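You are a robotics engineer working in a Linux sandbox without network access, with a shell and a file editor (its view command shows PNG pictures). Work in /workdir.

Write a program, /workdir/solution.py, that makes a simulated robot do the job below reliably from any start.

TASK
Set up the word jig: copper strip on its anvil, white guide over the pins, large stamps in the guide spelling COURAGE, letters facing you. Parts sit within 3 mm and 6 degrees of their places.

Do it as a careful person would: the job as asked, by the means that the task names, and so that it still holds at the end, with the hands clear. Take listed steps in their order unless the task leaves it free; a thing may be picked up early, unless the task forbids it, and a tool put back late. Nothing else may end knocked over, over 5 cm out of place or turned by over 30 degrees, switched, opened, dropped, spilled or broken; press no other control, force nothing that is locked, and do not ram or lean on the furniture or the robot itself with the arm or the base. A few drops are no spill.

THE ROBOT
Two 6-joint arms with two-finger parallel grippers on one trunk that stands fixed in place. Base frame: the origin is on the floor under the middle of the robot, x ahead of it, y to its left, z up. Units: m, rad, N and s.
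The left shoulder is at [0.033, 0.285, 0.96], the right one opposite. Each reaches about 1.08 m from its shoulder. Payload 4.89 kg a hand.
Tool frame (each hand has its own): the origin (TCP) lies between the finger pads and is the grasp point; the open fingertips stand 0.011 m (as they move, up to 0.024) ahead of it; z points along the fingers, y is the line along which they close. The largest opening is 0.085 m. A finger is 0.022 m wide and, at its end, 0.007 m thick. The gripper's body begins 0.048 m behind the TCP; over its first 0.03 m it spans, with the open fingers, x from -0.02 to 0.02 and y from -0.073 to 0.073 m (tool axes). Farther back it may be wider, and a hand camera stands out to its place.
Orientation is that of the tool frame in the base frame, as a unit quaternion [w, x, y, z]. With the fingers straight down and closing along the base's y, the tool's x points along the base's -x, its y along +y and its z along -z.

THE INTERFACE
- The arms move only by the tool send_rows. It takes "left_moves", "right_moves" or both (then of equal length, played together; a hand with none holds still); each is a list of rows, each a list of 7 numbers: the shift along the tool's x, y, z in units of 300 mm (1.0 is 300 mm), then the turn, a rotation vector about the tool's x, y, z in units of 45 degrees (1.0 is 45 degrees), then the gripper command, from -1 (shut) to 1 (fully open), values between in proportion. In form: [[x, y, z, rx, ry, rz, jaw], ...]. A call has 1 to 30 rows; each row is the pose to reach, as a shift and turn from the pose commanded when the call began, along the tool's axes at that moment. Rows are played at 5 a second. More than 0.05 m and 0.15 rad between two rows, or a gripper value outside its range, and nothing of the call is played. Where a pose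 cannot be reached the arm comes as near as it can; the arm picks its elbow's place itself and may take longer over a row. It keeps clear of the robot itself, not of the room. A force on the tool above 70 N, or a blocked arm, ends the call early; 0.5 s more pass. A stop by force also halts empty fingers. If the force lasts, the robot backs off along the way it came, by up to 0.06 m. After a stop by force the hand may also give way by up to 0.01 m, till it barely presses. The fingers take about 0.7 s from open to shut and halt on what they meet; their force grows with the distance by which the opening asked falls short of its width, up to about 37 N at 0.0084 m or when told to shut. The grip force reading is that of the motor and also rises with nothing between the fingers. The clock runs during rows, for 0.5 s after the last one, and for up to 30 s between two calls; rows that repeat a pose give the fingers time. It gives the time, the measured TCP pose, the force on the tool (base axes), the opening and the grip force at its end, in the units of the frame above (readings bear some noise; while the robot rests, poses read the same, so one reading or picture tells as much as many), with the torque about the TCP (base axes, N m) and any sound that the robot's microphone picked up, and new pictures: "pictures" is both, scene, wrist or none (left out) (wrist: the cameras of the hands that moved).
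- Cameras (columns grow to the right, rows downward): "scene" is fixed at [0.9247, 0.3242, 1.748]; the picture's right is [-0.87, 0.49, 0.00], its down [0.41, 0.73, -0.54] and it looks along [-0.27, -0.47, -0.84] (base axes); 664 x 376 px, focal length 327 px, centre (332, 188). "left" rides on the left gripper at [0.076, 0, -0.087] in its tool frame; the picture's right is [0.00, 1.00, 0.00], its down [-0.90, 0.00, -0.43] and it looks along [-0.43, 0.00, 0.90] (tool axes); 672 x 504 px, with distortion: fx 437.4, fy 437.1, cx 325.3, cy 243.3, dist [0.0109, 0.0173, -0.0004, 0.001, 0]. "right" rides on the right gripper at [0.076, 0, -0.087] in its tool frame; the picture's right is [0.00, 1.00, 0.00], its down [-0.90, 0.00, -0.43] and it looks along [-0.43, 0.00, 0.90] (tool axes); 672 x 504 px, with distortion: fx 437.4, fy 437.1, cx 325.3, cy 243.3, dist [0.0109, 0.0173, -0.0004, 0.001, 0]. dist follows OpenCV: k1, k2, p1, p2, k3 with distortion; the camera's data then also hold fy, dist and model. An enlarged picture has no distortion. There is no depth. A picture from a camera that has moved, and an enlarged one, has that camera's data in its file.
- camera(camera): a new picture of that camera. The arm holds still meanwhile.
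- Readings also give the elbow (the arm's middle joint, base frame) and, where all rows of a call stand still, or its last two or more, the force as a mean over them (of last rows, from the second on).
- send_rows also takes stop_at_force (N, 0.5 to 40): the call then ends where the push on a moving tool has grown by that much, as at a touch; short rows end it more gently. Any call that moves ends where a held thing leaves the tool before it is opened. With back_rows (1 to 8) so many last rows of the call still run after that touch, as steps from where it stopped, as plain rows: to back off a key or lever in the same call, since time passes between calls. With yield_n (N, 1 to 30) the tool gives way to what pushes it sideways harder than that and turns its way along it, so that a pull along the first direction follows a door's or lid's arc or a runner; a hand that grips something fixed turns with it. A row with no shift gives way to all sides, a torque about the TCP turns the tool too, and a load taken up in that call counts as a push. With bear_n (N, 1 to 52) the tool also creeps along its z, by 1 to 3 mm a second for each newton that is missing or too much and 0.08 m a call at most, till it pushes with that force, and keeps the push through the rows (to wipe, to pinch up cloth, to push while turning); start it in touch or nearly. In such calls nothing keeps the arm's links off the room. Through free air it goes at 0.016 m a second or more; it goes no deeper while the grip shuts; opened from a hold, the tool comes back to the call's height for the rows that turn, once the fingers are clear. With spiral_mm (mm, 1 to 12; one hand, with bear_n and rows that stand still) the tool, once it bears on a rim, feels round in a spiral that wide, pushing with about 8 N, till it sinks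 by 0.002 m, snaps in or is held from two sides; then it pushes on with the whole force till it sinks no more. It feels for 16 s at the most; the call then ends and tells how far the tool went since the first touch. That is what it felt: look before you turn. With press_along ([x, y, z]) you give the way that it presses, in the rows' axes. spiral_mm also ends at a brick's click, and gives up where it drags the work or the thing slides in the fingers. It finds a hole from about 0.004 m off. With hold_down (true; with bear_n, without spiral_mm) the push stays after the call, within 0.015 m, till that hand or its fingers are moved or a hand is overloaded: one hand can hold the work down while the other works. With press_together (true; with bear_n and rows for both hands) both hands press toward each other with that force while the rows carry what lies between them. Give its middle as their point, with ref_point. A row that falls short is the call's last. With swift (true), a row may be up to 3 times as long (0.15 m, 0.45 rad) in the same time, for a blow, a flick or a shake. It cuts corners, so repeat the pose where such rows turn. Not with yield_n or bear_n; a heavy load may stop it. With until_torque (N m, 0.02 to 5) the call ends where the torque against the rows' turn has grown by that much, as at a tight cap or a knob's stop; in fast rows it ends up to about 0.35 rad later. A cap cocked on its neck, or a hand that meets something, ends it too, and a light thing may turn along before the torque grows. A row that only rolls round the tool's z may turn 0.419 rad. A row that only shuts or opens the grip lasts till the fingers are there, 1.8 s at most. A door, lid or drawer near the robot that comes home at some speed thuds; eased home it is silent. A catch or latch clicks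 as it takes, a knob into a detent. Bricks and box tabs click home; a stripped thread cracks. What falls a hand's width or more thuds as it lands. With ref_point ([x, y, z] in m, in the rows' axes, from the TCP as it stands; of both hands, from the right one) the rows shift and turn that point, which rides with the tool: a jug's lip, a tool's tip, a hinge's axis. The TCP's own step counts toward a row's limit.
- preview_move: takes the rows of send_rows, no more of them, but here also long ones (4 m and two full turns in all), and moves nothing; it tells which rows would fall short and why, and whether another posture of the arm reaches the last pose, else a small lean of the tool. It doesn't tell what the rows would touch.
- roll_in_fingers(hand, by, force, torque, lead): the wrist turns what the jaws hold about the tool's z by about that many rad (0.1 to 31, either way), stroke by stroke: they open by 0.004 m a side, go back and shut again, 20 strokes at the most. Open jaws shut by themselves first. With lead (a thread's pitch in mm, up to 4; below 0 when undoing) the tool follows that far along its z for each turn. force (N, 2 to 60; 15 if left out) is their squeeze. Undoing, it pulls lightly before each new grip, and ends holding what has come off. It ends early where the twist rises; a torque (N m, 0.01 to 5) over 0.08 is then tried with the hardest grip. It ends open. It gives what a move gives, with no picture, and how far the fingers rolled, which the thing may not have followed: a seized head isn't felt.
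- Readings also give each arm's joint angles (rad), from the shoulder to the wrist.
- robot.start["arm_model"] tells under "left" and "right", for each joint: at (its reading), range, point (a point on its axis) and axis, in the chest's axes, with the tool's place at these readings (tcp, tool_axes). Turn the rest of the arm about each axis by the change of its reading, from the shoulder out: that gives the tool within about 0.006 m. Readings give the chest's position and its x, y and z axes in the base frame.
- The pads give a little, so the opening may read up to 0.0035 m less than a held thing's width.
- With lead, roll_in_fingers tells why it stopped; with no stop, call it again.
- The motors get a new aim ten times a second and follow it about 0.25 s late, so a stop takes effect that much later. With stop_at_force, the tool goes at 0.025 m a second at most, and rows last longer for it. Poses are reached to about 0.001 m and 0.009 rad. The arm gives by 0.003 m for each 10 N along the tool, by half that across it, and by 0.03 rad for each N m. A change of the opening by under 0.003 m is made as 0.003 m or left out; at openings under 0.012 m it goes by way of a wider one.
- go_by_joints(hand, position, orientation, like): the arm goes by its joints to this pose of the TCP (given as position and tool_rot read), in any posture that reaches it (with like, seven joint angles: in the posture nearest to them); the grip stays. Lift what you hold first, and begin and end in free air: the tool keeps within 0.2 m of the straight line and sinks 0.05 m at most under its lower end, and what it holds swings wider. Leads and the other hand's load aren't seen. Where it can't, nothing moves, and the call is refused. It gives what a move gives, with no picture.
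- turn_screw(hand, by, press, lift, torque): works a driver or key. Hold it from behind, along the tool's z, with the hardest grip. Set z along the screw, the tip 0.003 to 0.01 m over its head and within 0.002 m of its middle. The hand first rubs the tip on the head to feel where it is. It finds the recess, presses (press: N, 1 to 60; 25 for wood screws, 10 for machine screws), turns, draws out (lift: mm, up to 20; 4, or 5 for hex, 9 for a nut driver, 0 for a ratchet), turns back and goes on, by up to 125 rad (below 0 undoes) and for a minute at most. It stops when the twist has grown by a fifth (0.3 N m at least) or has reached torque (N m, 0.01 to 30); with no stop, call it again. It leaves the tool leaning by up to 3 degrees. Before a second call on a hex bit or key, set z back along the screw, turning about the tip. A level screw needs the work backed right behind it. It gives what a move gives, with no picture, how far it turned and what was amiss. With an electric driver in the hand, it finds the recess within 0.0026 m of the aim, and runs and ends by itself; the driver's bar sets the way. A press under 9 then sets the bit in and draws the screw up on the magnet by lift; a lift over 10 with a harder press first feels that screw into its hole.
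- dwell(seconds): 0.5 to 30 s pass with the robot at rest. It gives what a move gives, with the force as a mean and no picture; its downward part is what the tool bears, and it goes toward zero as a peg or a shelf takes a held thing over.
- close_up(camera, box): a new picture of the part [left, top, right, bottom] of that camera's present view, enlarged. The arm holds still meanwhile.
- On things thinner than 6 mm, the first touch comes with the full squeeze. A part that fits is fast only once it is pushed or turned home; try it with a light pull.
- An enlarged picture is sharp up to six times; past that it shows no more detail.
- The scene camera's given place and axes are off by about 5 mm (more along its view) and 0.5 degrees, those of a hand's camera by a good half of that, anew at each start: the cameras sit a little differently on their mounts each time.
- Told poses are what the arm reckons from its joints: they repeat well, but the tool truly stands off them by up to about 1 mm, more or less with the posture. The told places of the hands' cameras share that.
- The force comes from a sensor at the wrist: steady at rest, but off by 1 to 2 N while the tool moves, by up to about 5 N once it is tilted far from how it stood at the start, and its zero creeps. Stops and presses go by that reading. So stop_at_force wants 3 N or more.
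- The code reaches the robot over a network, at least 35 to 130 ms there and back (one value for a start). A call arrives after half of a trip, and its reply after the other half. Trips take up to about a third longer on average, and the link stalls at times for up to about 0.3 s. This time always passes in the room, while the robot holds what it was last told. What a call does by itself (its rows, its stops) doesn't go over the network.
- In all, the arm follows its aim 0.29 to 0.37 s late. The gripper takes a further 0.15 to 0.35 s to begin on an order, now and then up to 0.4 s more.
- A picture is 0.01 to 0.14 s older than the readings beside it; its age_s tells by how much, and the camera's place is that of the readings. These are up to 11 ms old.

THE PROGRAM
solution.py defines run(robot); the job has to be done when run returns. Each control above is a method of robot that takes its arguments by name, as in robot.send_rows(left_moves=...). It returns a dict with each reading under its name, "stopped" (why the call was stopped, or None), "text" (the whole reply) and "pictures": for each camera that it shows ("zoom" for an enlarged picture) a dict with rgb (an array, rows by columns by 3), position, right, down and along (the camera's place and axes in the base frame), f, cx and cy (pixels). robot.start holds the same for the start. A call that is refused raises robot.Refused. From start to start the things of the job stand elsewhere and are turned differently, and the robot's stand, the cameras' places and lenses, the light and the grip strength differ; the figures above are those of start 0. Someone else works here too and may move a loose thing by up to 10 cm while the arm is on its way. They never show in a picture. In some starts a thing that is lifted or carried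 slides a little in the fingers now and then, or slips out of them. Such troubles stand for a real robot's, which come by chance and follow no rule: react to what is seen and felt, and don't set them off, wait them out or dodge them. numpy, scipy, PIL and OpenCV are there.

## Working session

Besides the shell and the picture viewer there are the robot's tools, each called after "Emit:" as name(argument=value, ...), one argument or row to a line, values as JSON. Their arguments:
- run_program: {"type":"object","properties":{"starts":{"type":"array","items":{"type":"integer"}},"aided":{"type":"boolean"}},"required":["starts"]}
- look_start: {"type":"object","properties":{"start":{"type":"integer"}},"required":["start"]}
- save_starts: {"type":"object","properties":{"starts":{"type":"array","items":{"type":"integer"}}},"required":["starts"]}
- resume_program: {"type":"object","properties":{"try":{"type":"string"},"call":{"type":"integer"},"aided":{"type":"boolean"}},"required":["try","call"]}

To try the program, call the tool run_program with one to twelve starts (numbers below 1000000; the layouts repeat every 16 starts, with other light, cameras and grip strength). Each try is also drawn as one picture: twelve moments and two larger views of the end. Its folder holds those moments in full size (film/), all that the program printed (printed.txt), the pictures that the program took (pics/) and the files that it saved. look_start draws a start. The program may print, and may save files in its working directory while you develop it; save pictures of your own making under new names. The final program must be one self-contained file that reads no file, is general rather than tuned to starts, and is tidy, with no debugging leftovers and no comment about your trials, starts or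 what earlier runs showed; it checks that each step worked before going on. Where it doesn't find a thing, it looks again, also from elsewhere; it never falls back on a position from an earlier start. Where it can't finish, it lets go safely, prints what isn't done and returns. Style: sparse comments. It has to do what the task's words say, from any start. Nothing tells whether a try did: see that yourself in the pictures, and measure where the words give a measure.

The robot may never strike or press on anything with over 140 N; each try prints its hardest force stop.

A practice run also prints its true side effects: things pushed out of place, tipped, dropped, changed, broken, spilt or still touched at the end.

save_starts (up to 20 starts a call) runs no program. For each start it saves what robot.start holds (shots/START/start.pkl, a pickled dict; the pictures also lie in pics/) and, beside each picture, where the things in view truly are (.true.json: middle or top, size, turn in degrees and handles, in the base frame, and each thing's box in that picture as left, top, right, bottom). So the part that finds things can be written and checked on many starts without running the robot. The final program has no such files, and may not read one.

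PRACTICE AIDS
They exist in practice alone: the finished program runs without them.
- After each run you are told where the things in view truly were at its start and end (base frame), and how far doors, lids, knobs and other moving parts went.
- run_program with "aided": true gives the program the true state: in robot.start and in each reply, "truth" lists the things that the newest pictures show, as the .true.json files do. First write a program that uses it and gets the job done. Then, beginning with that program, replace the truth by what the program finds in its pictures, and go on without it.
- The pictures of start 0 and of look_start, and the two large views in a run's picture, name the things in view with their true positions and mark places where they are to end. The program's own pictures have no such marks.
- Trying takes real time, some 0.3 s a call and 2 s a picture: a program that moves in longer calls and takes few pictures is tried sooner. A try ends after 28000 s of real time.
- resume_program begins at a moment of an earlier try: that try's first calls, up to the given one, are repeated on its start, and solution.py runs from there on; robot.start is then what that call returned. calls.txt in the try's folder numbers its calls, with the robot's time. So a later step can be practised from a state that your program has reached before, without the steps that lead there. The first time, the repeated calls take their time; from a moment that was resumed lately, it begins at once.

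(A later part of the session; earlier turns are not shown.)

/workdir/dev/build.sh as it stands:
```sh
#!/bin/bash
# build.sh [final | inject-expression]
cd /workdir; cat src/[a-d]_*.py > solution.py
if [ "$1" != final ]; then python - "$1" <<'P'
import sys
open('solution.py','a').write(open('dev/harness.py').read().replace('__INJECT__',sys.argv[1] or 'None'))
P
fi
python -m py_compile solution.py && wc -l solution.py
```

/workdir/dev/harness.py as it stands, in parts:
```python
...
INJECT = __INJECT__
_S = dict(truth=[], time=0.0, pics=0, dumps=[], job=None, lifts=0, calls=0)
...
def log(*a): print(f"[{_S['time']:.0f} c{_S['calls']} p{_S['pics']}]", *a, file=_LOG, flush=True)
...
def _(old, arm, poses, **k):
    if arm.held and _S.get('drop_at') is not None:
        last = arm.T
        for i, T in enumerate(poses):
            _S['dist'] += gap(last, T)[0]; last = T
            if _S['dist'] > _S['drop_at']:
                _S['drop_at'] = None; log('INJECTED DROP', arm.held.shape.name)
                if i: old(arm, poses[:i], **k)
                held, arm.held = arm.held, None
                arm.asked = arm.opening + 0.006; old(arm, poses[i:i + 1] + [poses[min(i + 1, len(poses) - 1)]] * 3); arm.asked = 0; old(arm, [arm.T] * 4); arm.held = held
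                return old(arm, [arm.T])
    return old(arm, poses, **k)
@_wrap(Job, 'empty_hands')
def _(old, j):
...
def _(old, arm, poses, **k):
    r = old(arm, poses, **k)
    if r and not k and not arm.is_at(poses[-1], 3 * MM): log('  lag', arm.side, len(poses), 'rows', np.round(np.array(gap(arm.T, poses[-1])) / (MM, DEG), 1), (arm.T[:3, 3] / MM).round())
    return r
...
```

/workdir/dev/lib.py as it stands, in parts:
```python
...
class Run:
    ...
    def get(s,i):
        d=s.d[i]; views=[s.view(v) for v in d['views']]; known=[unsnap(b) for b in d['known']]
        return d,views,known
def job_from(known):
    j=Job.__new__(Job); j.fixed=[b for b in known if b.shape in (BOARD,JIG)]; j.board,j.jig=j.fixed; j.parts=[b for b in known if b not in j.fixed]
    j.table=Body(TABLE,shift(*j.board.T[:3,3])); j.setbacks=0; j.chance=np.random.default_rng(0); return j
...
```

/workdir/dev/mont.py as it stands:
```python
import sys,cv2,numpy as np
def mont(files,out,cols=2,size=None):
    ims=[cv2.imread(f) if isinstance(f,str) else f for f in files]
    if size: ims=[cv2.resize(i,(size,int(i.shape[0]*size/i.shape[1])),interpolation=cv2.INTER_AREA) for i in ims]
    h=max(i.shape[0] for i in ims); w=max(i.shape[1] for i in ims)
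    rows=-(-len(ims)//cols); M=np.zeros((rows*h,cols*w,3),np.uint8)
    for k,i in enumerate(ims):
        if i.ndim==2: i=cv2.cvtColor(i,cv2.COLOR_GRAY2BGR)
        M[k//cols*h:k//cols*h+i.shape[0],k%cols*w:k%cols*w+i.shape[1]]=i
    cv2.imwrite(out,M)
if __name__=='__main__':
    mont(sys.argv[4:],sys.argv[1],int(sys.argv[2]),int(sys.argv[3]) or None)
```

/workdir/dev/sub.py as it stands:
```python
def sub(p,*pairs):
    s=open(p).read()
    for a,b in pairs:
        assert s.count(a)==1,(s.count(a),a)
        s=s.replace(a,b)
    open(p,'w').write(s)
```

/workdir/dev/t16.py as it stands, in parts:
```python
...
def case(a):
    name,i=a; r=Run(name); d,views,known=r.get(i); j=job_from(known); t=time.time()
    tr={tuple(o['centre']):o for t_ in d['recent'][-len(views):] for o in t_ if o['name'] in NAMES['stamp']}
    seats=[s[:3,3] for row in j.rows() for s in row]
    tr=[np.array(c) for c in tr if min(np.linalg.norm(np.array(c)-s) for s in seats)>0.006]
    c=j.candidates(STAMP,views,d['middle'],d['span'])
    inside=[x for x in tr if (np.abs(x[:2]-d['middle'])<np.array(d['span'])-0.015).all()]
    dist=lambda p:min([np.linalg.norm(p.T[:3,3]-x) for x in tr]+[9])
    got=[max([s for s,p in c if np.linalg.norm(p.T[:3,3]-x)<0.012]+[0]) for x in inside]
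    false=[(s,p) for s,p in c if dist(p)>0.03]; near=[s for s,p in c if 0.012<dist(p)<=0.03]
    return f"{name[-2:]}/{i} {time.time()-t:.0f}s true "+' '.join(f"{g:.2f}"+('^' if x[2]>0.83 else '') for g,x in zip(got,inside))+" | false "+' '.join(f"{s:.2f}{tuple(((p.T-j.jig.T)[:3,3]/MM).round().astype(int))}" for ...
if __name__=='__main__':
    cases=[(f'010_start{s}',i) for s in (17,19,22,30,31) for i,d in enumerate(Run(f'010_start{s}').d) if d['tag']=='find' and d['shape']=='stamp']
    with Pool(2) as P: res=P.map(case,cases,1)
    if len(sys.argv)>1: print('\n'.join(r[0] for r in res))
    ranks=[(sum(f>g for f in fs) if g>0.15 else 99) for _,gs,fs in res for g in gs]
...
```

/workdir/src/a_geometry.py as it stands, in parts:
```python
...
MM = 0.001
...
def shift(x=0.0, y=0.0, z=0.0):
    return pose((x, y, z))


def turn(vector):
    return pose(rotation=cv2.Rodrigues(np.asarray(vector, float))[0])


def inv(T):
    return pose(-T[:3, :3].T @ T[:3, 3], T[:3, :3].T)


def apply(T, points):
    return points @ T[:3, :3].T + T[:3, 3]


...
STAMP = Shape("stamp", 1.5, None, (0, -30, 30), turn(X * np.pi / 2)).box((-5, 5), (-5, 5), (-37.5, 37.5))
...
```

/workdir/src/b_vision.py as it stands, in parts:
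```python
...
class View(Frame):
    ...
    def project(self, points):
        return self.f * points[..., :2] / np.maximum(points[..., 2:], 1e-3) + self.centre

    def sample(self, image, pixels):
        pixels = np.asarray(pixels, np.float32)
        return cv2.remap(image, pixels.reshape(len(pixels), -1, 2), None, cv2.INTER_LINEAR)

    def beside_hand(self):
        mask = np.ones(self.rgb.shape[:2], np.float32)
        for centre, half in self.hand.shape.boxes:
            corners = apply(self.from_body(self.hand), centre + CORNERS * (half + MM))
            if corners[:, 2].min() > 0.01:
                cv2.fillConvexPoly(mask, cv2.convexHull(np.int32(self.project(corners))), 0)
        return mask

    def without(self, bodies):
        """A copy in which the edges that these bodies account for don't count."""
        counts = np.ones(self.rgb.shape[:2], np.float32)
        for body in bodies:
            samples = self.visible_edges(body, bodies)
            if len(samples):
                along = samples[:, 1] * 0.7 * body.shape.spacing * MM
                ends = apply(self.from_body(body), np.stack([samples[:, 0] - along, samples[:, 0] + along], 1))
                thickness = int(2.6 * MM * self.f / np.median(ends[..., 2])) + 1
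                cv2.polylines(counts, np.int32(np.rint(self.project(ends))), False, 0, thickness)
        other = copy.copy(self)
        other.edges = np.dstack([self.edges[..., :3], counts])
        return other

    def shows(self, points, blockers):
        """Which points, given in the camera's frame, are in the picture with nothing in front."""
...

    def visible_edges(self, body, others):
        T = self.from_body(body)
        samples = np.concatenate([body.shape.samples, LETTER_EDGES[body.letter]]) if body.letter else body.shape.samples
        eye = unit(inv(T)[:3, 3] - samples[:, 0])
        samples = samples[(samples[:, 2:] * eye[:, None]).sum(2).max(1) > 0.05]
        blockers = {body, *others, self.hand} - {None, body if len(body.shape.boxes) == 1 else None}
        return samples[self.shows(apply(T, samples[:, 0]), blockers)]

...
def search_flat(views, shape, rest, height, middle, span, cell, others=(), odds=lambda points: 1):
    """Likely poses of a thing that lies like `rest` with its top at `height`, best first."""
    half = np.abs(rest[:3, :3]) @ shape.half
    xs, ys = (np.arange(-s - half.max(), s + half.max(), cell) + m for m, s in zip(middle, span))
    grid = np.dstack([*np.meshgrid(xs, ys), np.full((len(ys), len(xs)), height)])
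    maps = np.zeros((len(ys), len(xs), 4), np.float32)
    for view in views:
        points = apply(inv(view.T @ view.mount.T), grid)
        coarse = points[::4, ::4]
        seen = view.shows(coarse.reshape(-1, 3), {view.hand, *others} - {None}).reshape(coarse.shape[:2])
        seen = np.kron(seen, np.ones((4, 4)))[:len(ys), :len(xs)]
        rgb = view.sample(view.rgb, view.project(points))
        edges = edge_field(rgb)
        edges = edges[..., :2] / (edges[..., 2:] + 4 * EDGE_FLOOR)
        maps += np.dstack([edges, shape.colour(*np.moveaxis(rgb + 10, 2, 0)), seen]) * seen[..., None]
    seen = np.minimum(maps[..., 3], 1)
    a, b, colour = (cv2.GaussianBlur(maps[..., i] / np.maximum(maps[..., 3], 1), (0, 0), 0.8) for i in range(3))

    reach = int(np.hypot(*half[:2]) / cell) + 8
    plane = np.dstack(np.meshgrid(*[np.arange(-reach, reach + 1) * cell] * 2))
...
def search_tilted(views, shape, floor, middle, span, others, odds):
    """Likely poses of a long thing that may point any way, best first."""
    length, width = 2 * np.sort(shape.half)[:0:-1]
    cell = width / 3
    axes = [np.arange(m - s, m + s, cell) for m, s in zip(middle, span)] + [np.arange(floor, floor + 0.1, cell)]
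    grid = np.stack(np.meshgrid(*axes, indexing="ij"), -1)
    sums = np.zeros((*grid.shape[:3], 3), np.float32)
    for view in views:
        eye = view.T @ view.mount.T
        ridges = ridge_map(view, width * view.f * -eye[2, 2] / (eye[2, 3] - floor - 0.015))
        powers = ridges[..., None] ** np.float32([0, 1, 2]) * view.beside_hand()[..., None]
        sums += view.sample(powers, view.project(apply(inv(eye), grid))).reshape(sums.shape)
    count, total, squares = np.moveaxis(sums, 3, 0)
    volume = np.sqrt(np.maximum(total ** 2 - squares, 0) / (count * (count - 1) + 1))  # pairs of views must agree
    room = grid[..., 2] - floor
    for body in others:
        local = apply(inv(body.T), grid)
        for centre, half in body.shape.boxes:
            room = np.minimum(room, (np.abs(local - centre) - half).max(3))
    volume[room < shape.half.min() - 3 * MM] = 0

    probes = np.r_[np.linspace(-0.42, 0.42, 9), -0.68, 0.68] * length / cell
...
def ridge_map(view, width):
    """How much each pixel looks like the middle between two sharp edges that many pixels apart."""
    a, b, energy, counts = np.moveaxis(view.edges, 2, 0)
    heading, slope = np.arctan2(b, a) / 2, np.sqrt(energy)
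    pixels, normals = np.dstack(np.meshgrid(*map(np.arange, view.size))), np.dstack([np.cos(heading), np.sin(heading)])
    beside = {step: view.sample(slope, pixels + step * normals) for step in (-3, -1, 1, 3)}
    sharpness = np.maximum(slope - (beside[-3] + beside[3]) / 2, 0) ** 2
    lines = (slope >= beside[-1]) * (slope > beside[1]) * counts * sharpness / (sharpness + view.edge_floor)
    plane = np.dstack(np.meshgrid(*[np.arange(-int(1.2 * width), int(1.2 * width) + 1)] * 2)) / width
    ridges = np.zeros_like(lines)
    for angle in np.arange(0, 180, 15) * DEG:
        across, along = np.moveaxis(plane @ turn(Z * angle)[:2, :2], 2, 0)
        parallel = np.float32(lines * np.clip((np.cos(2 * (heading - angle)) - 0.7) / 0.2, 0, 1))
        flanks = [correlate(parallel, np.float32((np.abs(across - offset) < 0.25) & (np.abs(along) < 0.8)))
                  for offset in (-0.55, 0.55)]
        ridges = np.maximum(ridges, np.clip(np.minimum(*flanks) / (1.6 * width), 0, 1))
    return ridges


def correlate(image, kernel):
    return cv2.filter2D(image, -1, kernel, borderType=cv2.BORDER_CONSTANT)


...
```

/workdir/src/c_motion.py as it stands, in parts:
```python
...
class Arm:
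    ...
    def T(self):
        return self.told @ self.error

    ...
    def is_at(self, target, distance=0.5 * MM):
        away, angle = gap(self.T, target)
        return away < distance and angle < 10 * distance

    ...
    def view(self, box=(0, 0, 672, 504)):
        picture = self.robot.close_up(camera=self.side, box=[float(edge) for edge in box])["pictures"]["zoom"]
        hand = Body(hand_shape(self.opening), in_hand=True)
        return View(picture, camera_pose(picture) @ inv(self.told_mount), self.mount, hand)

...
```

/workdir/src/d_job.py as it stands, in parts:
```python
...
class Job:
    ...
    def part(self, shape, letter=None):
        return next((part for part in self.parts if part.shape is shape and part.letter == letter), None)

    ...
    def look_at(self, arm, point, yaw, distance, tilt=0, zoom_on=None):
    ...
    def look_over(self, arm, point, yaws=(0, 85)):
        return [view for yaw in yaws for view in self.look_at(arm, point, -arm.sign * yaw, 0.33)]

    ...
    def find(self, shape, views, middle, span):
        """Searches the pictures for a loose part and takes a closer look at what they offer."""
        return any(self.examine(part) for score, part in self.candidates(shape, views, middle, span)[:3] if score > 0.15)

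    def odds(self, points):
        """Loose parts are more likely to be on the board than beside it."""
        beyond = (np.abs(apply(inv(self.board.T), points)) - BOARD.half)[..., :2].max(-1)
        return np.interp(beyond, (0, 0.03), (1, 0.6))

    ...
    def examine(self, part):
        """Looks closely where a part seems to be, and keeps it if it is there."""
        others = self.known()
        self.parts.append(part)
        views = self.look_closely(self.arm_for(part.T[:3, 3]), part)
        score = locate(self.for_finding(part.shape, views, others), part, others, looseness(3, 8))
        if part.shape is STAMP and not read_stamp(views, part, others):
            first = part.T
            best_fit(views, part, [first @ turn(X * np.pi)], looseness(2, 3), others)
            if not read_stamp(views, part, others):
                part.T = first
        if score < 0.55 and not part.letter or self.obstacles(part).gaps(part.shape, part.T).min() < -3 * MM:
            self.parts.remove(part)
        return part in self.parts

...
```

Emit:
run_program(
  starts=[33,34,35,38],
  aided=true,
)

```text
start 33: the program ran to its end; ended at 1211 s after 661 calls; force stops 0; side effects: none; picture: runs/012_start33/film.png
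truly, at the start (base frame, m): copper strip middle [0.79, -0.158, 0.822], turned -90.0 degrees; stamp guide middle [0.895, 0.05, 0.821], turned -90.0 degrees; large letter stamp middle [0.88, 0.274, 0.846], turned -90.0 degrees; large letter stamp middle [0.88, -0.142, 0.846], turned -90.0 degrees; large letter stamp middle [0.88, -0.206, 0.846], turned -90.0 degrees; large letter stamp middle [0.88, -0.174, 0.846], turned -90.0 degrees; large letter stamp middle [0.88, 0.306, 0.846], turned -90.0 degrees; large letter stamp middle [0.88, 0.21, 0.846], turned -90.0 degrees; large letter stamp middle [0.88, 0.242, 0.846], turned -90.0 degrees; word jig middle [0.795, 0.05, 0.842], turned -90.0 degrees
truly, at the end (base frame, m): stamp guide middle [0.795, 0.05, 0.857], turned -90.0 degrees; large letter stamp middle [0.795, 0.104, 0.876], turned -90.0 degrees; large letter stamp middle [0.795, 0.086, 0.876], turned -90.0 degrees; large letter stamp middle [0.795, 0.069, 0.876], turned -90.0 degrees; large letter stamp middle [0.795, 0.051, 0.876], turned -90.0 degrees; large letter stamp middle [0.795, 0.032, 0.876], turned -90.0 degrees; large letter stamp middle [0.795, 0.014, 0.876], turned -89.0 degrees; large letter stamp middle [0.795, -0.003, 0.876], turned -90.0 degrees
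truly, parts that move: silverware drawer slides from 0 (shut) to 330 (open) mm: 0 at the start, 0 to 0 on the way, 0 at the end; silver blank length turns from 0 (shut) to 75 (open) degrees: 0 at the start, 0 to 0 on the way, 0 at the end; tool drawer slides from 0 (shut) to 330 (open) mm: 0 at the start, 0 to 0 on the way, 0 at the end; silver blank length turns from 0 (shut) to 75 (open) degrees: 0 at the start, 0 to 0 on the way, 0 at the end; silver blank length turns from 0 (shut) to 75 (open) degrees: 0 at the start, 0 to 0 on the way, 0 at the end; silver blank length turns from 0 (shut) to 75 (open) degrees: 0 at the start, 0 to 0 on the way, 0 at the end
Setback: the stamp slipped out of the fingers.
Setback: the stamp slipped out of the fingers.
Setback: the stamp slipped out of the fingers.
Setback: the stamp slipped out of the fingers.
The jig is set up for COURAGE.

start 34: the program ran to its end; ended at 446 s after 236 calls; force stops 0; side effects: none; picture: runs/012_start34/film.png
truly, at the start (base frame, m): copper strip middle [0.64, -0.158, 0.822], turned -90.0 degrees; stamp guide middle [0.573, -0.055, 0.816], turned 91.0 degrees; large letter stamp middle [0.73, 0.274, 0.846], turned -90.0 degrees; large letter stamp middle [0.73, -0.142, 0.846], turned -90.0 degrees; large letter stamp middle [0.73, -0.206, 0.846], turned -90.0 degrees; large letter stamp middle [0.73, -0.174, 0.846], turned -90.0 degrees; large letter stamp middle [0.73, 0.306, 0.846], turned -90.0 degrees; large letter stamp middle [0.73, 0.21, 0.846], turned -90.0 degrees; large letter stamp middle [0.73, 0.242, 0.846], turned -90.0 degrees; brass key tag middle [0.845, 0.45, 0.801], turned -85.0 degrees; finished cuff bracelet middle [0.852, 0.351,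 0.803], turned -10.0 degrees; spare letter stamp middle [0.73, -0.11, 0.846], turned -90.0 degrees; word jig middle [0.645, 0.05, 0.842], turned -90.0 degrees; silver blank length middle [0.94, 0.257, 0.801], turned to 0.0 degrees (shut 0.0, open 75.0); small letter stamp middle [0.865, 0.153, 0.803], turned -96.0 degrees; blue work board middle [0.685, 0.05, 0.815], turned -90.0 degrees
truly, at the end (base frame, m): stamp guide middle [0.645, 0.05, 0.857], turned 90.0 degrees; large letter stamp middle [0.645, 0.104, 0.876], turned -90.0 degrees; large letter stamp middle [0.645, 0.086, 0.876], turned -90.0 degrees; large letter stamp middle [0.645, 0.068, 0.876], turned -90.0 degrees; large letter stamp middle [0.646, 0.05, 0.876], turned -90.0 degrees; large letter stamp middle [0.646, 0.033, 0.876], turned -90.0 degrees; large letter stamp middle [0.646, 0.014, 0.876], turned -90.0 degrees; large letter stamp middle [0.646, -0.003, 0.876], turned -90.0 degrees; punch pin middle [0.8, -0.61, 0.873], slid to 0.0 (shut 0.0, open 0.016)
truly, parts that move: silver blank length turns from 0 (shut) to 75 (open) degrees: 0 at the start, 0 to 0 on the way, 0 at the end; silver blank length turns from 0 (shut) to 75 (open) degrees: 0 at the start, 0 to 0 on the way, 0 at the end; silver blank length turns from 0 (shut) to 75 (open) degrees: 0 at the start, 0 to 0 on the way, 0 at the end; silver blank length turns from 0 (shut) to 75 (open) degrees: 0 at the start, 0 to 0 on the way, 0 at the end; silverware drawer slides from 0 (shut) to 330 (open) mm: 0 at the start, 0 to 0 on the way, 0 at the end; tool drawer slides from 0 (shut) to 330 (open) mm: 0 at the start, 0 to 0 on the way, 0 at the end; punch pin slides from 0 (shut) to 16 (open) mm: 0 at the start, 0 to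 0 on the way, 0 at the end
The jig is set up for COURAGE.

start 35: the program ran to its end; ended at 607 s after 320 calls; force stops 0; side effects: none; picture: runs/012_start35/film.png
truly, at the start (base frame, m): copper strip middle [0.79, -0.258, 0.822], turned -90.0 degrees; stamp guide middle [0.895, -0.05, 0.821], turned -90.0 degrees; large letter stamp middle [0.88, 0.174, 0.846], turned -90.0 degrees; large letter stamp middle [0.88, -0.242, 0.846], turned -90.0 degrees; large letter stamp middle [0.88, -0.306, 0.846], turned -90.0 degrees; large letter stamp middle [0.88, -0.274, 0.846], turned -90.0 degrees; large letter stamp middle [0.88, 0.206, 0.846], turned -90.0 degrees; large letter stamp middle [0.88, 0.11, 0.846], turned -90.0 degrees; large letter stamp middle [0.88, 0.142, 0.846], turned -90.0 degrees; word jig middle [0.795, -0.05, 0.842], turned -90.0 degrees; spare letter stamp middle [0.88, -0.21, 0.846], turned -90.0 degrees
truly, at the end (base frame, m): stamp guide middle [0.795, -0.051, 0.857], turned -90.0 degrees; large letter stamp middle [0.795, 0.004, 0.876], turned -90.0 degrees; large letter stamp middle [0.796, -0.014, 0.876], turned -90.0 degrees; large letter stamp middle [0.795, -0.032, 0.876], turned -90.0 degrees; large letter stamp middle [0.795, -0.05, 0.876], turned -90.0 degrees; large letter stamp middle [0.795, -0.068, 0.876], turned -90.0 degrees; large letter stamp middle [0.795, -0.086, 0.876], turned -90.0 degrees; large letter stamp middle [0.796, -0.104, 0.876], turned -90.0 degrees
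truly, parts that move: silverware drawer slides from 0 (shut) to 330 (open) mm: 0 at the start, 0 to 0 on the way, 0 at the end; silver blank length turns from 0 (shut) to 75 (open) degrees: 0 at the start, 0 to 0 on the way, 0 at the end; tool drawer slides from 0 (shut) to 330 (open) mm: 0 at the start, 0 to 0 on the way, 0 at the end
Setback: the stamp slipped out of the fingers.
The jig is set up for COURAGE.

start 38: the program ran to its end; ended at 613 s after 319 calls; force stops 0; side effects: none; picture: runs/012_start38/film.png
truly, at the start (base frame, m): copper strip middle [0.74, -0.208, 0.822], turned -90.0 degrees; stamp guide middle [0.845, 0.0, 0.821], turned -90.0 degrees; large letter stamp middle [0.83, 0.224, 0.846], turned -90.0 degrees; large letter stamp middle [0.83, -0.192, 0.846], turned -90.0 degrees; large letter stamp middle [0.83, -0.256, 0.846], turned -90.0 degrees; large letter stamp middle [0.83, -0.224, 0.846], turned -90.0 degrees; large letter stamp middle [0.83, 0.256, 0.846], turned -90.0 degrees; large letter stamp middle [0.83, 0.16, 0.846], turned -90.0 degrees; large letter stamp middle [0.83, 0.192, 0.846], turned -90.0 degrees; spare letter stamp middle [0.83, -0.16, 0.846], turned -90.0 degrees; word jig middle [0.745, 0.0, 0.842], turned -90.0 degrees; blue work board middle [0.785, 0.0, 0.815], turned -90.0 degrees
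truly, at the end (base frame, m): stamp guide middle [0.745, 0.0, 0.857], turned -90.0 degrees; large letter stamp middle [0.745, 0.054, 0.876], turned -90.0 degrees; large letter stamp middle [0.745, 0.036, 0.876], turned -90.0 degrees; large letter stamp middle [0.745, 0.018, 0.876], turned -90.0 degrees; large letter stamp middle [0.745, 0.0, 0.876], turned -90.0 degrees; large letter stamp middle [0.745, -0.017, 0.876], turned -90.0 degrees; large letter stamp middle [0.745, -0.035, 0.876], turned -90.0 degrees; large letter stamp middle [0.745, -0.054, 0.876], turned -90.0 degrees
truly, parts that move: silverware drawer slides from 0 (shut) to 330 (open) mm: 0 at the start, 0 to 0 on the way, 0 at the end; silver blank length turns from 0 (shut) to 75 (open) degrees: 0 at the start, 0 to 0 on the way, 0 at the end; tool drawer slides from 0 (shut) to 330 (open) mm: 0 at the start, 0 to 0 on the way, 0 at the end; silver blank length turns from 0 (shut) to 75 (open) degrees: 0 at the start, 0 to 0 on the way, 0 at the end; silver blank length turns from 0 (shut) to 75 (open) degrees: 0 at the start, 0 to 0 on the way, 0 at the end; silver blank length turns from 0 (shut) to 75 (open) degrees: 0 at the start, 0 to 0 on the way, 0 at the end; stock drawer slides from 0 (shut) to 330 (open) mm: 0 at the start, 0 to 0 on the way, 0 at the end
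Setback: the stamp slipped out of the fingers.
Setback: the stamp slipped out of the fingers.
The jig is set up for COURAGE.
```

```bash
cd /workdir && cat > dev/rec.sh <<'E'
#!/bin/bash
# recovery lines of a run
for f in "$@"; do echo "== $f"; awk '/Setback|INJECT/{on=1} on||/felt 8 short by.* (1[5-9]|[2-9][0-9])\.[0-9]?\]|lag|False|end /{print} /confirm stamp .* True .*(87[4-8])\.\]/{on=0}' /workdir/runs/$f/log.txt | grep -v -E "confirm (guide|strip) +True.*moved \[ ?-?0\.|inspect|STOPPED stopped in row" | sed -E 's/^\[[0-9]+ (c[0-9]+) p[0-9]+\]/\1/; s/moved \[0\. 0\. 0\. 0\. 0\. 0\.\] //; s/\. +/ /g; s/\.\]/]/g; s/ +/ /g; s/\[ /[/g; s/true yaw/y/' | cut -c1-190; done
E
chmod +x dev/rec.sh; dev/rec.sh 012_start33 012_start35 012_start38
python - <<'E'
exec(open('/workdir/dev/lib.py').read())
ims=[]
for n in ('012_start34','012_start35'):
    r=Run(n)
    for f in r.files[-4:]: ims.append(cv2.imread(f))
mont(ims,'/workdir/tmp/m.png',4,480)
E
```

```text
== 012_start33
c81 lag right 20 rows [3 0.5] [452 -502 1102]
c106 INJECTED DROP stamp
[223 c110] >>> Setback: the stamp slipped out of the fingers.
c142 candidates stamp 0.35@1 0.07@137 0.05@22 0.05@32
c155 examine stamp C True fit0.72 C:0.95/s0.78 from [844 176 846] to [844 177 846] r[0 -0 2] err[0.2 -0.4 0 ] y -88.0 tilt 0 axis [-0 -0 100]
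c155 plan stamp C left cost 0.8/0.8 open 28 depth 18 z [0 0 -100] cam [-100 -3 -0] tip [0 -0 19.5] goal [795 104 875] 0.0s
c158 confirm stamp C True n169 s0.72>0.77 moved [0.1 0.2 -0.2 -0 0.3 0.5] [844 177 846] r[0 0 2] err[0.3 -0.3 -0.1] y -88.0 tilt 0 C:0.97/s0.77
c165 held stamp s0.69 w9.9 moved [0.3 0.2 -1.4 0.3 0.4 0 ] [847 106 914] r[0 0 0] err[0.5 0.5 -2.7] y -90.0 tilt 0
c171 confirm stamp C True n119 s0.31>0.31 [795 104 875] r[0 -0 0] err[-0 1 -0.5] y -90.0 tilt 0 C:0.97/s0.69
c180 lag left 18 rows [3.6 0.3] [451 500 1103]
c189 INJECTED DROP stamp
[364 c193] >>> Setback: the stamp slipped out of the fingers.
c199 lag left 19 rows [5.8 0.4] [796 27 1010]
c220 candidates stamp 0.28@1 0.15@142 0.05@19
c237 examine stamp O True fit0.69 O:0.95/s0.74 from [842 92 847] to [842 92 846] r[0 -0 1] err[0.2 0.2 -0.1] y -89.0 tilt 0 axis [-0 -0 100]
c237 plan stamp O left cost 0.9/1.6 open 28 depth 18 z [18 0 -98] cam [-98 -1 -18] tip [6.7 0 21.4] goal [880 274 845] 1.7s
c240 confirm stamp O True n170 s0.61>0.76 moved [0.4 -0.3 0.2 0 0.1 0.6] [843 92 846] r[0 -0 1] err[0.7 -0.1 0.1] y -89.0 tilt 0 O:0.98/s0.76
c247 held stamp s0.71 w9.9 moved [1.5 -0.1 -2.1 -0.2 0.7 0 ] [846 274 876] r[0 1 0] err[1.8 0.1 -2.5] y -90.0 tilt 0
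c253 confirm stamp O True n130 s0.56>0.56 [880 274 845] r[-0 0 0] err[-0.2 -0 -0.5] y -90.0 tilt 0 O:0.96/s0.74
c262 plan stamp O left cost 0.8/1.4 open 28 depth 18 z [-0 -0 -100] cam [-0 100 -0] tip [-0 -4.5 19.5] goal [795 86 875] 0.6s
c266 confirm stamp O True n118 s0.66>0.66 [880 274 845] r[-0 0 0] err[-0.2 -0 -0.5] y -90.0 tilt 0 O:0.98/s0.66
c273 held stamp s0.59 w9.9 moved [0.2 -0.8 -0.3 0 -0.2 -0 ] [846 85 915] r[-0 -0 -0] err[0.7 -0.7 -0.6] y -90.0 tilt 1
c278 confirm stamp O True n72 s0.77>0.77 [795 86 875] r[0 -0 0] err[-0 0 -0.5] y -90.0 tilt 0 O:0.98/s0.77
c314 lag right 20 rows [4.5 0.4] [448 -497 1102]
c341 INJECTED DROP stamp
[638 c345] >>> Setback: the stamp slipped out of the fingers.
c375 candidates stamp 0.33@1 0.18@136 0.17@157 0.06@31
c392 examine stamp G True fit0.69 G:0.93/s0.76 from [845 110 847] to [845 110 846] r[0 -0 -1] err[-0.2 -0.1 -0.2] y -90.0 tilt 0 axis [-0 -0 100]
c392 plan stamp G left cost 1.2/1.3 open 28 depth 13 z [-0 -17 -99] cam [2 99 -17] tip [0 -6.7 26.4] goal [795 14 875] 0.8s
c396 confirm stamp G True n159 s0.54>0.54 [845 110 846] r[0 -0 -1] err[-0.2 -0.1 -0.2] y -90.0 tilt 0 G:0.97/s0.54
c402 held stamp s0.69 w9.9 moved [-0 -0.1 0.3 0 0.1 0 ] [844 14 916] r[0 -0 0] err[0.1 -0.3 0.1] y -89.0 tilt 0
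c407 confirm stamp G True n67 s0.74>0.74 [795 14 875] r[0 -0 0] err[0 0.3 -0.5] y -89.0 tilt 0 G:0.97/s0.79
c426 INJECTED DROP stamp
[782 c429] >>> Setback: the stamp slipped out of the fingers.
c465 candidates stamp 0.14@125 0.14@182
c465 find stamp False 10s
c466 lag left 18 rows [4.5 0.6] [448 499 1104]
c484 lag left 16 rows [5.4 0.7] [803 152 1010]
c508 lag right 16 rows [3.4 0.4] [447 -499 1098]
c510 lag left 15 rows [3.1 0.3] [835 288 969]
c526 candidates stamp 0.19@156 0.15@133 0.13@244 0.13@206
c544 examine stamp False fit0.43 E:0.28/s0.43 -:0.00/s0.38 from [963 14 803] to [959 -25 805] r[-10 121 122] err[79.2 84.6 -40.8] y -90.0 tilt 0 axis [2 100 1]
c544 find stamp False 49s
c562 lag left 19 rows [5.3 0.8] [875 156 1014]
c578 lag right 17 rows [5 0.5] [840 -132 960]
c604 candidates stamp 0.24@0 0.21@223 0.20@213 0.14@212
c605 lag left 18 rows [3.6 0.4] [453 502 1102]
c623 examine stamp E True fit0.68 E:0.91/s0.84 from [816 -4 863] to [816 -4 862] r[0 -7 1] err[-0.3 -0.3 -1.1] y -89.0 tilt 7 axis [-12 -0 99]
c623 plan stamp E right cost 0.8/0.9 open 28 depth 18 z [12 0 -99] cam [1 -100 -0] tip [-0 -2.3 19.5] goal [795 -4 875] 0.5s
c626 confirm stamp E True n162 s0.71>0.80 moved [0.2 0.1 0.7 0.4 -0.4 0.1] [816 -4 863] r[0 -7 1] err[-0.2 -0.2 -0.4] y -89.0 tilt 7 E:0.95/s0.80
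c632 held stamp s0.68 w9.9 moved [0.3 -0.8 0.3 -1 -0.3 0.1] [795 -4 916] r[-1 -0 -0] err[0.2 -0.3 0.9] y -90.0 tilt 1
c637 confirm stamp E True n112 s0.57>0.57 [795 -4 875] r[0 -0 0] err[0 -0.7 -0.5] y -90.0 tilt 0 E:0.93/s0.69
c638 lag right 19 rows [3.8 0.5] [453 -503 1099]
c641 lag left 17 rows [3.9 0.6] [747 79 993]
c659 lag left 18 rows [4.4 0.4] [450 500 1104]
c661 end 1086s real, cpu 168
== 012_start35
c186 INJECTED DROP stamp
[376 c190] >>> Setback: the stamp slipped out of the fingers.
c215 lag left 17 rows [3 0.1] [449 499 1102]
c225 candidates stamp 0.51@1
c244 examine stamp G True fit0.76 G:0.90/s0.79 from [832 110 847] to [832 110 847] r[0 -0 1] err[0.1 -0 0.9] y -88.0 tilt 0 axis [-1 -0 100]
c244 plan stamp G left cost 0.9/1.3 open 28 depth 18 z [35 1 -94] cam [-94 -1 -35] tip [6.7 0 23.3] goal [880 110 847] 0.8s
c248 confirm stamp G True n171 s0.73>0.80 moved [0.3 -0 0.1 -0.1 0.4 0.4] [832 110 847] r[-0 0 1] err[0.4 -0 1 ] y -88.0 tilt 0 G:0.94/s0.80
c254 held stamp s0.77 w9.9 moved [1.1 0 -1 -0.1 0.3 0 ] [847 110 877] r[-0 0 -0] err[0.9 0.3 -0.3] y -90.0 tilt 0
c260 confirm stamp G True n131 s0.46>0.46 [880 110 847] r[0 0 -0] err[0.2 -0 0.7] y -90.0 tilt 0 G:0.91/s0.79
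c269 plan stamp G left cost 0.9/2.4 open 28 depth 18 z [-0 -34 -94] cam [0 94 -34] tip [-0 -9 23.3] goal [795 -86 877] 1.2s
c273 confirm stamp G True n89 s0.60>0.60 [880 110 847] r[0 0 -0] err[0.2 -0 0.7] y -90.0 tilt 0 G:0.94/s0.73
c282 held stamp s0.76 w9.9 moved [0.2 -0.1 0.1 0.2 -0.2 0 ] [795 -88 960] r[0 -1 0] err[-0 -1.4 0.4] y -90.0 tilt 0
c287 confirm stamp G True n61 s0.58>0.58 [795 -86 877] r[0 -0 -0] err[0.1 -0.2 0.7] y -90.0 tilt 0 G:0.94/s0.75
c309 lag right 18 rows [3.3 0.5] [751 -20 998]
c320 end 593s real, cpu 75
== 012_start38
c20 lag right 19 rows [3.5 0.2] [792 2 950]
c103 INJECTED DROP stamp
[221 c106] >>> Setback: the stamp slipped out of the fingers.
c140 candidates stamp 0.39@0 0.09@91 0.09@114
c159 examine stamp C True fit0.70 C:0.94/s0.79 from [796 213 846] to [796 213 846] r[0 0 0] err[-0.2 0.3 0.2] y -89.0 tilt 0 axis [0 -0 100]
c159 plan stamp C left cost 0.8/0.9 open 28 depth 18 z [-0 0 -100] cam [-100 -0 0] tip [-0 0 19.5] goal [745 54 876] 0.4s
c163 confirm stamp C True n169 s0.69>0.75 moved [0.2 -0.1 -0.2 -0.2 0.3 0.8] [796 213 846] r[-0 0 1] err[0.1 0.1 -0 ] y -89.0 tilt 0 C:0.97/s0.75
c170 held stamp s0.70 w9.9 moved [0.8 -0.1 -0.9 0.1 0.1 0.1] [795 54 915] r[-0 0 0] err[1.1 -0.2 -2 ] y -90.0 tilt 0
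c176 confirm stamp C True n119 s0.40>0.40 [745 54 876] r[-0 -0 -0] err[1.1 0.1 -0.3] y -90.0 tilt 0 C:0.97/s0.64
c214 INJECTED DROP stamp
[423 c218] >>> Setback: the stamp slipped out of the fingers.
c241 plan stamp R right cost 0.8/1.3 open 28 depth 18 z [-0 -0 -100] cam [-0 -100 0] tip [0 -4.5 19.5] goal [745 0 876] 0.6s
c244 confirm stamp R True n120 s0.66>0.66 [830 -224 846] r[-0 0 -0] err[0.2 0 -0.3] y -90.0 tilt 0 R:0.91/s0.71
c251 held stamp s0.74 w9.9 moved [-0 1.1 -0.8 -0.9 0.4 -0 ] [795 1 914] r[-1 1 0] err[1 1.5 -2.1] y -90.0 tilt 1
c257 confirm stamp R True n110 s0.61>0.61 [745 0 876] r[-0 -0 -0] err[0.1 1.1 -0.3] y -90.0 tilt 0 R:0.90/s0.66
c319 end 580s real, cpu 74
```

View /workdir/tmp/m.png

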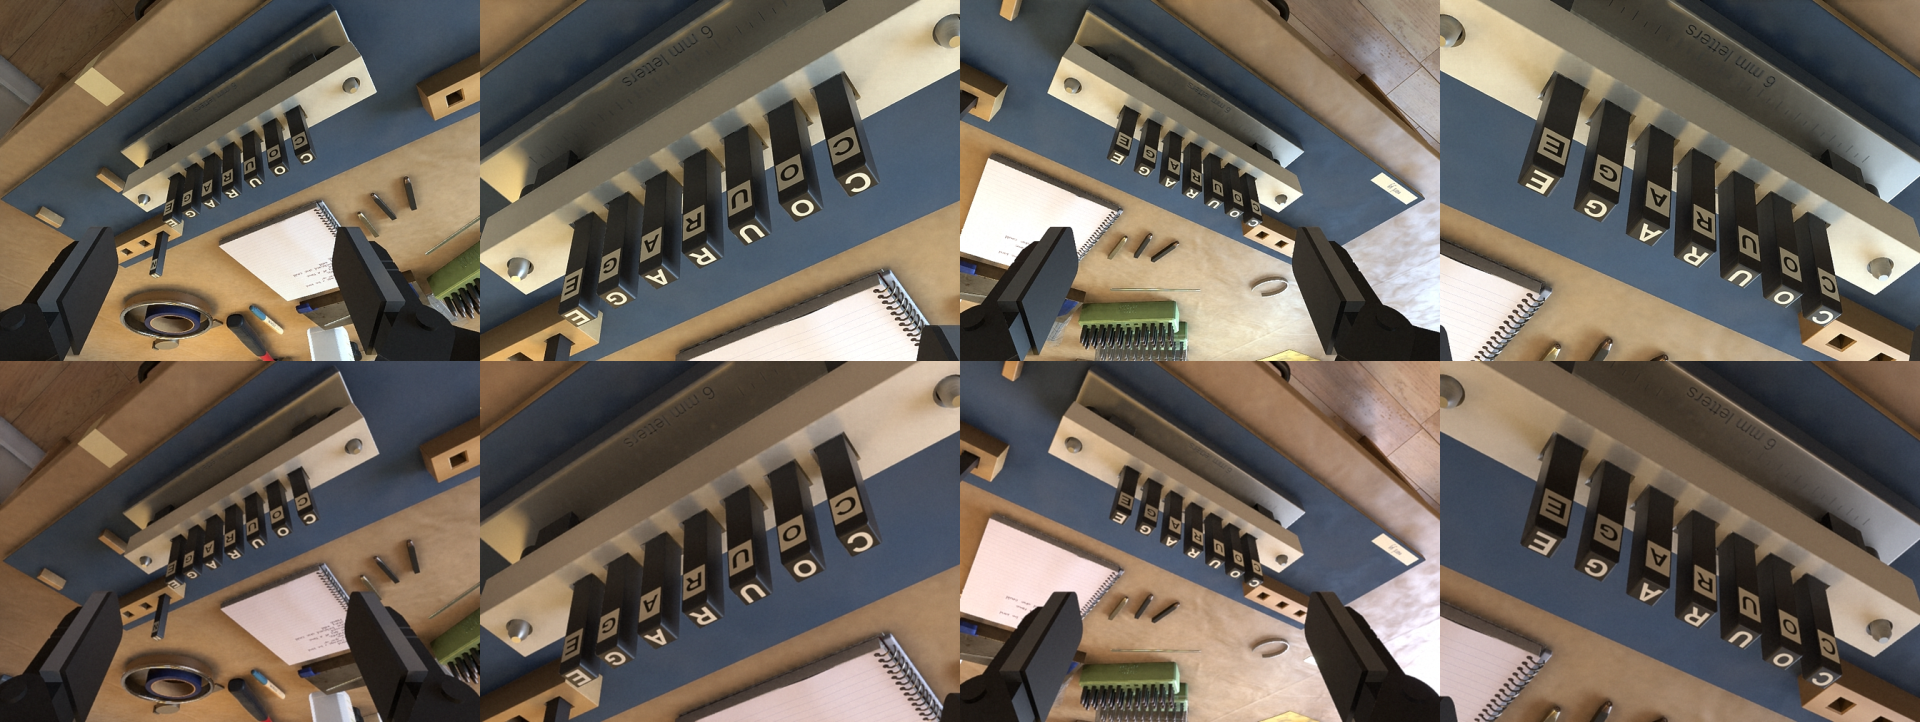

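```bash
cd /workdir && python - <<'E'
exec(open('/workdir/dev/lib.py').read())
r=Run('012_start33')
print([(i,d['calls']) for i,d in enumerate(r.d) if d['tag']=='find' and d['shape']=='stamp'])
i=[i for i,d in enumerate(r.d) if d['tag']=='find' and d['calls']==465][0]
d,views,known=r.get(i); j=job_from(known); ims=[]
x=np.array([0.816,-0.004,0.862])
for row in (0,1):
  for v in views:
    w=v.without(j.known()); eye=v.T@v.mount.T
    R=ridge_map(w,0.01*v.f*-eye[2,2]/(eye[2,3]-0.815))
    im=v.rgb[...,::-1]*(0.5 if row else 1)
    if row: im[...,0]+=(1-w.edges[...,3])*90; im[...,2]+=R*255
    im=cv2.resize(np.clip(im,0,255).astype(np.uint8),None,fx=2,fy=2)
    u=v.project(apply(inv(eye),x[None]))[0]*2; u=np.clip(u.astype(int),(220,180),(1344-220,1008-180)); ims.append(im[u[1]-180:u[1]+180,u[0]-220:u[0]+220])
mont(ims,'/workdir/tmp/m.png',4,440)
print(i)
E
```

```text
[(34, 142), (60, 220), (107, 375), (138, 465), (156, 526), (177, 604)]
138
```

View /workdir/tmp/m.png

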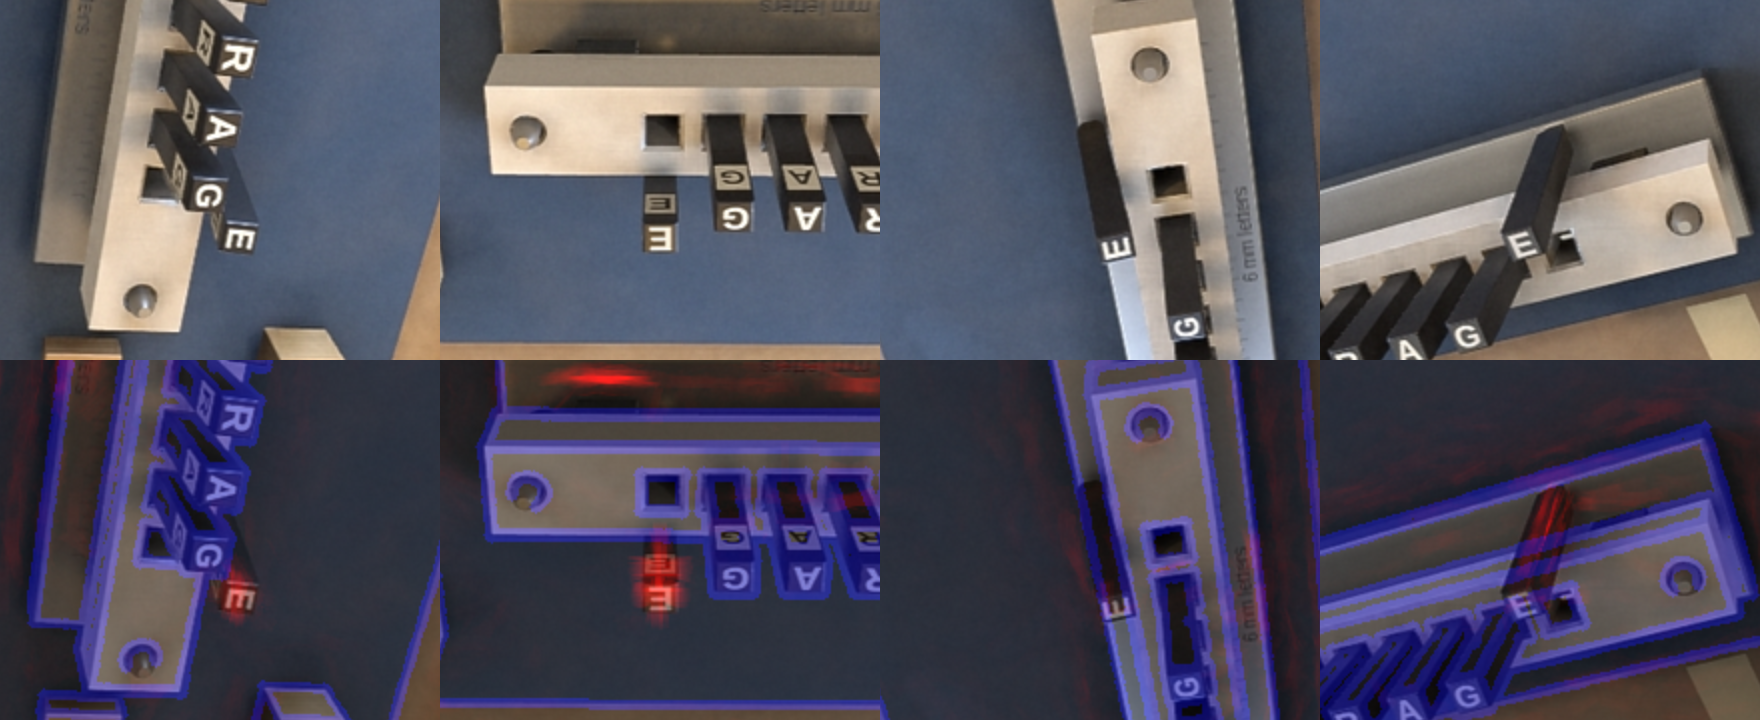

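```bash
cd /workdir && python - <<'E'
exec(open('dev/sub.py').read())
s=open('src/b_vision.py').read()
a=s.index("    def beside_hand("); b=s.index("    def without(")
s=s[:a]+s[b:]
open('src/b_vision.py','w').write(s)
sub('src/b_vision.py',
("""        ridges = ridge_map(view, width * view.f * -eye[2, 2] / (eye[2, 3] - floor - 0.015))
        powers = ridges[..., None] ** np.float32([0, 1, 2]) * view.beside_hand()[..., None]
        sums += view.sample(powers, view.project(apply(inv(eye), grid))).reshape(sums.shape)
""","""        ridges = ridge_map(view, width * view.f * -eye[2, 2] / (eye[2, 3] - floor - 0.015))
        points = apply(inv(eye), grid)
        ridges = view.sample(ridges, view.project(points)).reshape(grid.shape[:3])
        sums += ridges[..., None] ** (0, 1, 2) * view.shows_roughly(points, others, 2)[..., None]
"""),
("""        coarse = points[::4, ::4]
        seen = view.shows(coarse.reshape(-1, 3), {view.hand, *others} - {None}).reshape(coarse.shape[:2])
        seen = np.kron(seen, np.ones((4, 4)))[:len(ys), :len(xs)]
""","""        seen = view.shows_roughly(points, others, 4)
"""),
("""    def visible_edges(""","""    def shows_roughly(self, grid, others, step):
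        \"\"\"The same for a grid of points, tried at every step-th one.\"\"\"
        sizes = grid.shape[:-1]
        coarse = grid[np.ix_(*(np.minimum(np.arange(0, n, step) + step // 2, n - 1) for n in sizes))]
        seen = self.shows(coarse.reshape(-1, 3), {self.hand, *others} - {None}).reshape(coarse.shape[:-1])
        return seen[np.ix_(*(np.arange(n) // step for n in sizes))]

    def visible_edges("""),
("""        flanks = [correlate(parallel, np.float32((np.abs(across - offset) < 0.25) & (np.abs(along) < 0.8)))
                  for offset in (-0.55, 0.55)]
        ridges = np.maximum(ridges, np.clip(np.minimum(*flanks) / (1.6 * width), 0, 1))
""","""        for apart in (0.55, 0.8):
            flanks = [correlate(parallel, np.float32((np.abs(across - offset) < 0.25) & (np.abs(along) < 0.8)))
                      for offset in (-apart, apart)]
            ridges = np.maximum(ridges, np.clip(np.minimum(*flanks) / (1.6 * width), 0, 1))
"""),
("np.arange(-int(1.2 * width), int(1.2 * width) + 1)","np.arange(-int(1.4 * width), int(1.4 * width) + 1)"))
sub('src/d_job.py',("(0, 0.03), (1, 0.6))","(0, 0.03), (1, 0.45))"))
sub('dev/t16.py',("cases=[(f'010_start{s}',i) for s in (17,19,22,30,31) for i,d in enumerate(Run(f'010_start{s}').d) if","names=[f.split('/')[-1] for p in sys.argv[2:] for f in sorted(glob.glob(f'/workdir/runs/{p}'))]\n    cases=[(n,i) for n in names if n!='010_start23' for i,d in enumerate(Run(n).d) if"),
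("if len(sys.argv)>1: print","if sys.argv[1]=='v': print"),('f"{name[-2:]}/{i}','f"{name}/{i}'))
E
time OMP_NUM_THREADS=1 python dev/t16.py v '010*' '011*' '012*' | cut -c1-110
```

```text
010_start17/26 9s true 0.48^ | false  | near 0.08
010_start17/29 8s true 0.47^ 0.45^ | false  | near 0.10
010_start17/32 9s true 0.37^ | false 0.11(51, -200, 10) | near 0.07
010_start17/35 8s true 0.42^ 0.41^ | false  | near 0.07
010_start17/38 8s true 0.43 0.43 0.00 | false 0.14(40, -117, 26) | near 0.12
010_start17/41 8s true 0.41 0.43 0.00 | false 0.13(37, -120, 26) | near 
010_start17/42 21s true 0.46 0.48 0.00^ 0.41 0.00 0.00^ | false  | near 0.27 0.21
010_start19/26 9s true 0.50^ | false 0.23(168, -100, -13) | near 0.06
010_start19/34 9s true 0.52 0.54 | false 0.18(63, -51, 30) | near 
010_start19/37 9s true 0.53 0.54 0.44 | false  | near 0.20
010_start19/40 9s true 0.36 0.53 0.44 0.42 | false  | near 
010_start19/41 7s true  | false 0.28(-44, 252, 11) | near 
010_start19/42 19s true 0.20 0.51 0.48 0.37 | false 0.27(-45, 243, -4) | near 
010_start22/22 8s true  | false 0.22(-100, 33, -12) | near 
010_start22/25 8s true  | false 0.17(-31, -32, 8) | near 
010_start22/33 8s true 0.51 0.53 | false 0.18(34, -71, 37) | near 
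010_start22/36 8s true 0.50 0.51 0.54 | false 0.19(44, -110, 26) | near 
010_start22/39 7s true 0.50 0.50 0.44^ | false 0.20(41, 73, 27) | near 0.22
010_start22/42 7s true 0.49 0.49 0.54 0.00 | false 0.15(46, -120, 28) | near 0.23
010_start22/43 18s true 0.47 0.44 0.49 0.47 0.00 | false 0.27(-45, 243, -3) | near 0.16
010_start30/21 8s true 0.46^ | false 0.20(172, -23, -11) | near 
010_start30/24 8s true 0.44^ 0.45^ | false 0.12(-31, -8, 25) | near 0.06
010_start30/32 7s true 0.49 0.48 0.45^ | false 0.17(36, 85, 30) | near 0.20
010_start30/35 7s true 0.54 0.47 0.43 | false 0.22(42, 7, 28) | near 0.25
010_start30/38 7s true 0.54 0.48 0.41 | false 0.21(42, 6, 28) | near 0.27
010_start30/41 7s true 0.51 0.46 0.41 | false 0.23(92, -9, 30) | near 
010_start31/21 8s true  | false 0.21(168, -32, -13) | near 
010_start31/24 8s true 0.53 | false 0.13(28, -44, 46) | near 0.25 0.18
010_start31/33 7s true 0.00 0.22^ | false 0.22(-101, -20, -8) | near 
010_start31/36 7s true 0.54 0.00^ 0.56 | false 0.21(64, -11, 21) | near 0.37
010_start31/39 7s true 0.53 0.00^ 0.55 | false 0.21(61, -43, 26) | near 
010_start31/42 7s true 0.54 0.00^ 0.56 | false  | near 0.32 0.19
010_start31/43 18s true 0.52 0.00 0.00^ 0.56 0.57 0.00 | false  | near 0.29 0.24
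011_start30/49 8s true 0.55 | false 0.22(42, -53, 25) | near 0.28 0.17
012_start33/34 11s true 0.36^ | false 0.07(-47, 203, 11) | near 0.06
012_start33/60 11s true 0.30^ | false  | near 0.05
012_start33/107 11s true 0.35^ | false 0.16(170, -62, -12) | near 
012_start33/138 11s true 0.16^ | false 0.14(-100, -20, -13) | near 0.03
012_start33/156 26s true 0.21^ | false 0.31(199, -359, 12) | near 
012_start33/177 24s true 0.27^ | false 0.18(245, -299, 6) | near 
012_start35/59 11s true 0.52^ | false 0.23(-43, 249, -5) | near 
012_start38/34 11s true 0.40^ | false 0.10(-37, 222, 20) | near 
n 91 first 75 top3 77 missed 14
real	3m40.783s
user	7m7.293s
sys	0m4.396s
```

```bash
cd /workdir && python - <<'E'
exec(open('dev/sub.py').read())
sub('src/d_job.py',("if score > 0.15)","if score > 0.12)"),
("if score < 0.55 and not part.letter or","if score < (0.6 if part.shape is STAMP else 0.55) and not part.letter or"),
("""        return [view for yaw in yaws for view in self.look_at(arm, point, -arm.sign * yaw, 0.33)]""",
"""        change = self.chance.uniform(-30, 30) if self.setbacks > 1 else 0
        return [view for yaw in yaws for view in self.look_at(arm, point, change - arm.sign * yaw, 0.33)]"""))
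sub('dev/harness.py',("""                held, arm.held = arm.held, None
""","""                held, arm.held = arm.held, None
                if held.shape is STAMP:
                    a = np.random.default_rng([_S['seed'], _S['calls']]).uniform(0, 2 * np.pi); R = turn(np.array([np.cos(a), np.sin(a), 0]) * 0.11)
                    poses = [shift(*T[:3, 3]) @ R @ shift(*-T[:3, 3]) @ T for T in poses]; old(arm, poses[i:i + 1] * 2)
"""),("'lag', arm.side","'lag', arm.side") if False else ("arm.is_at(poses[-1], 3 * MM): log","arm.is_at(poses[-1], 7 * MM): log"))
E
dev/build.sh 'drops(stamp=0.35)'
```

```text
1465 solution.py
```

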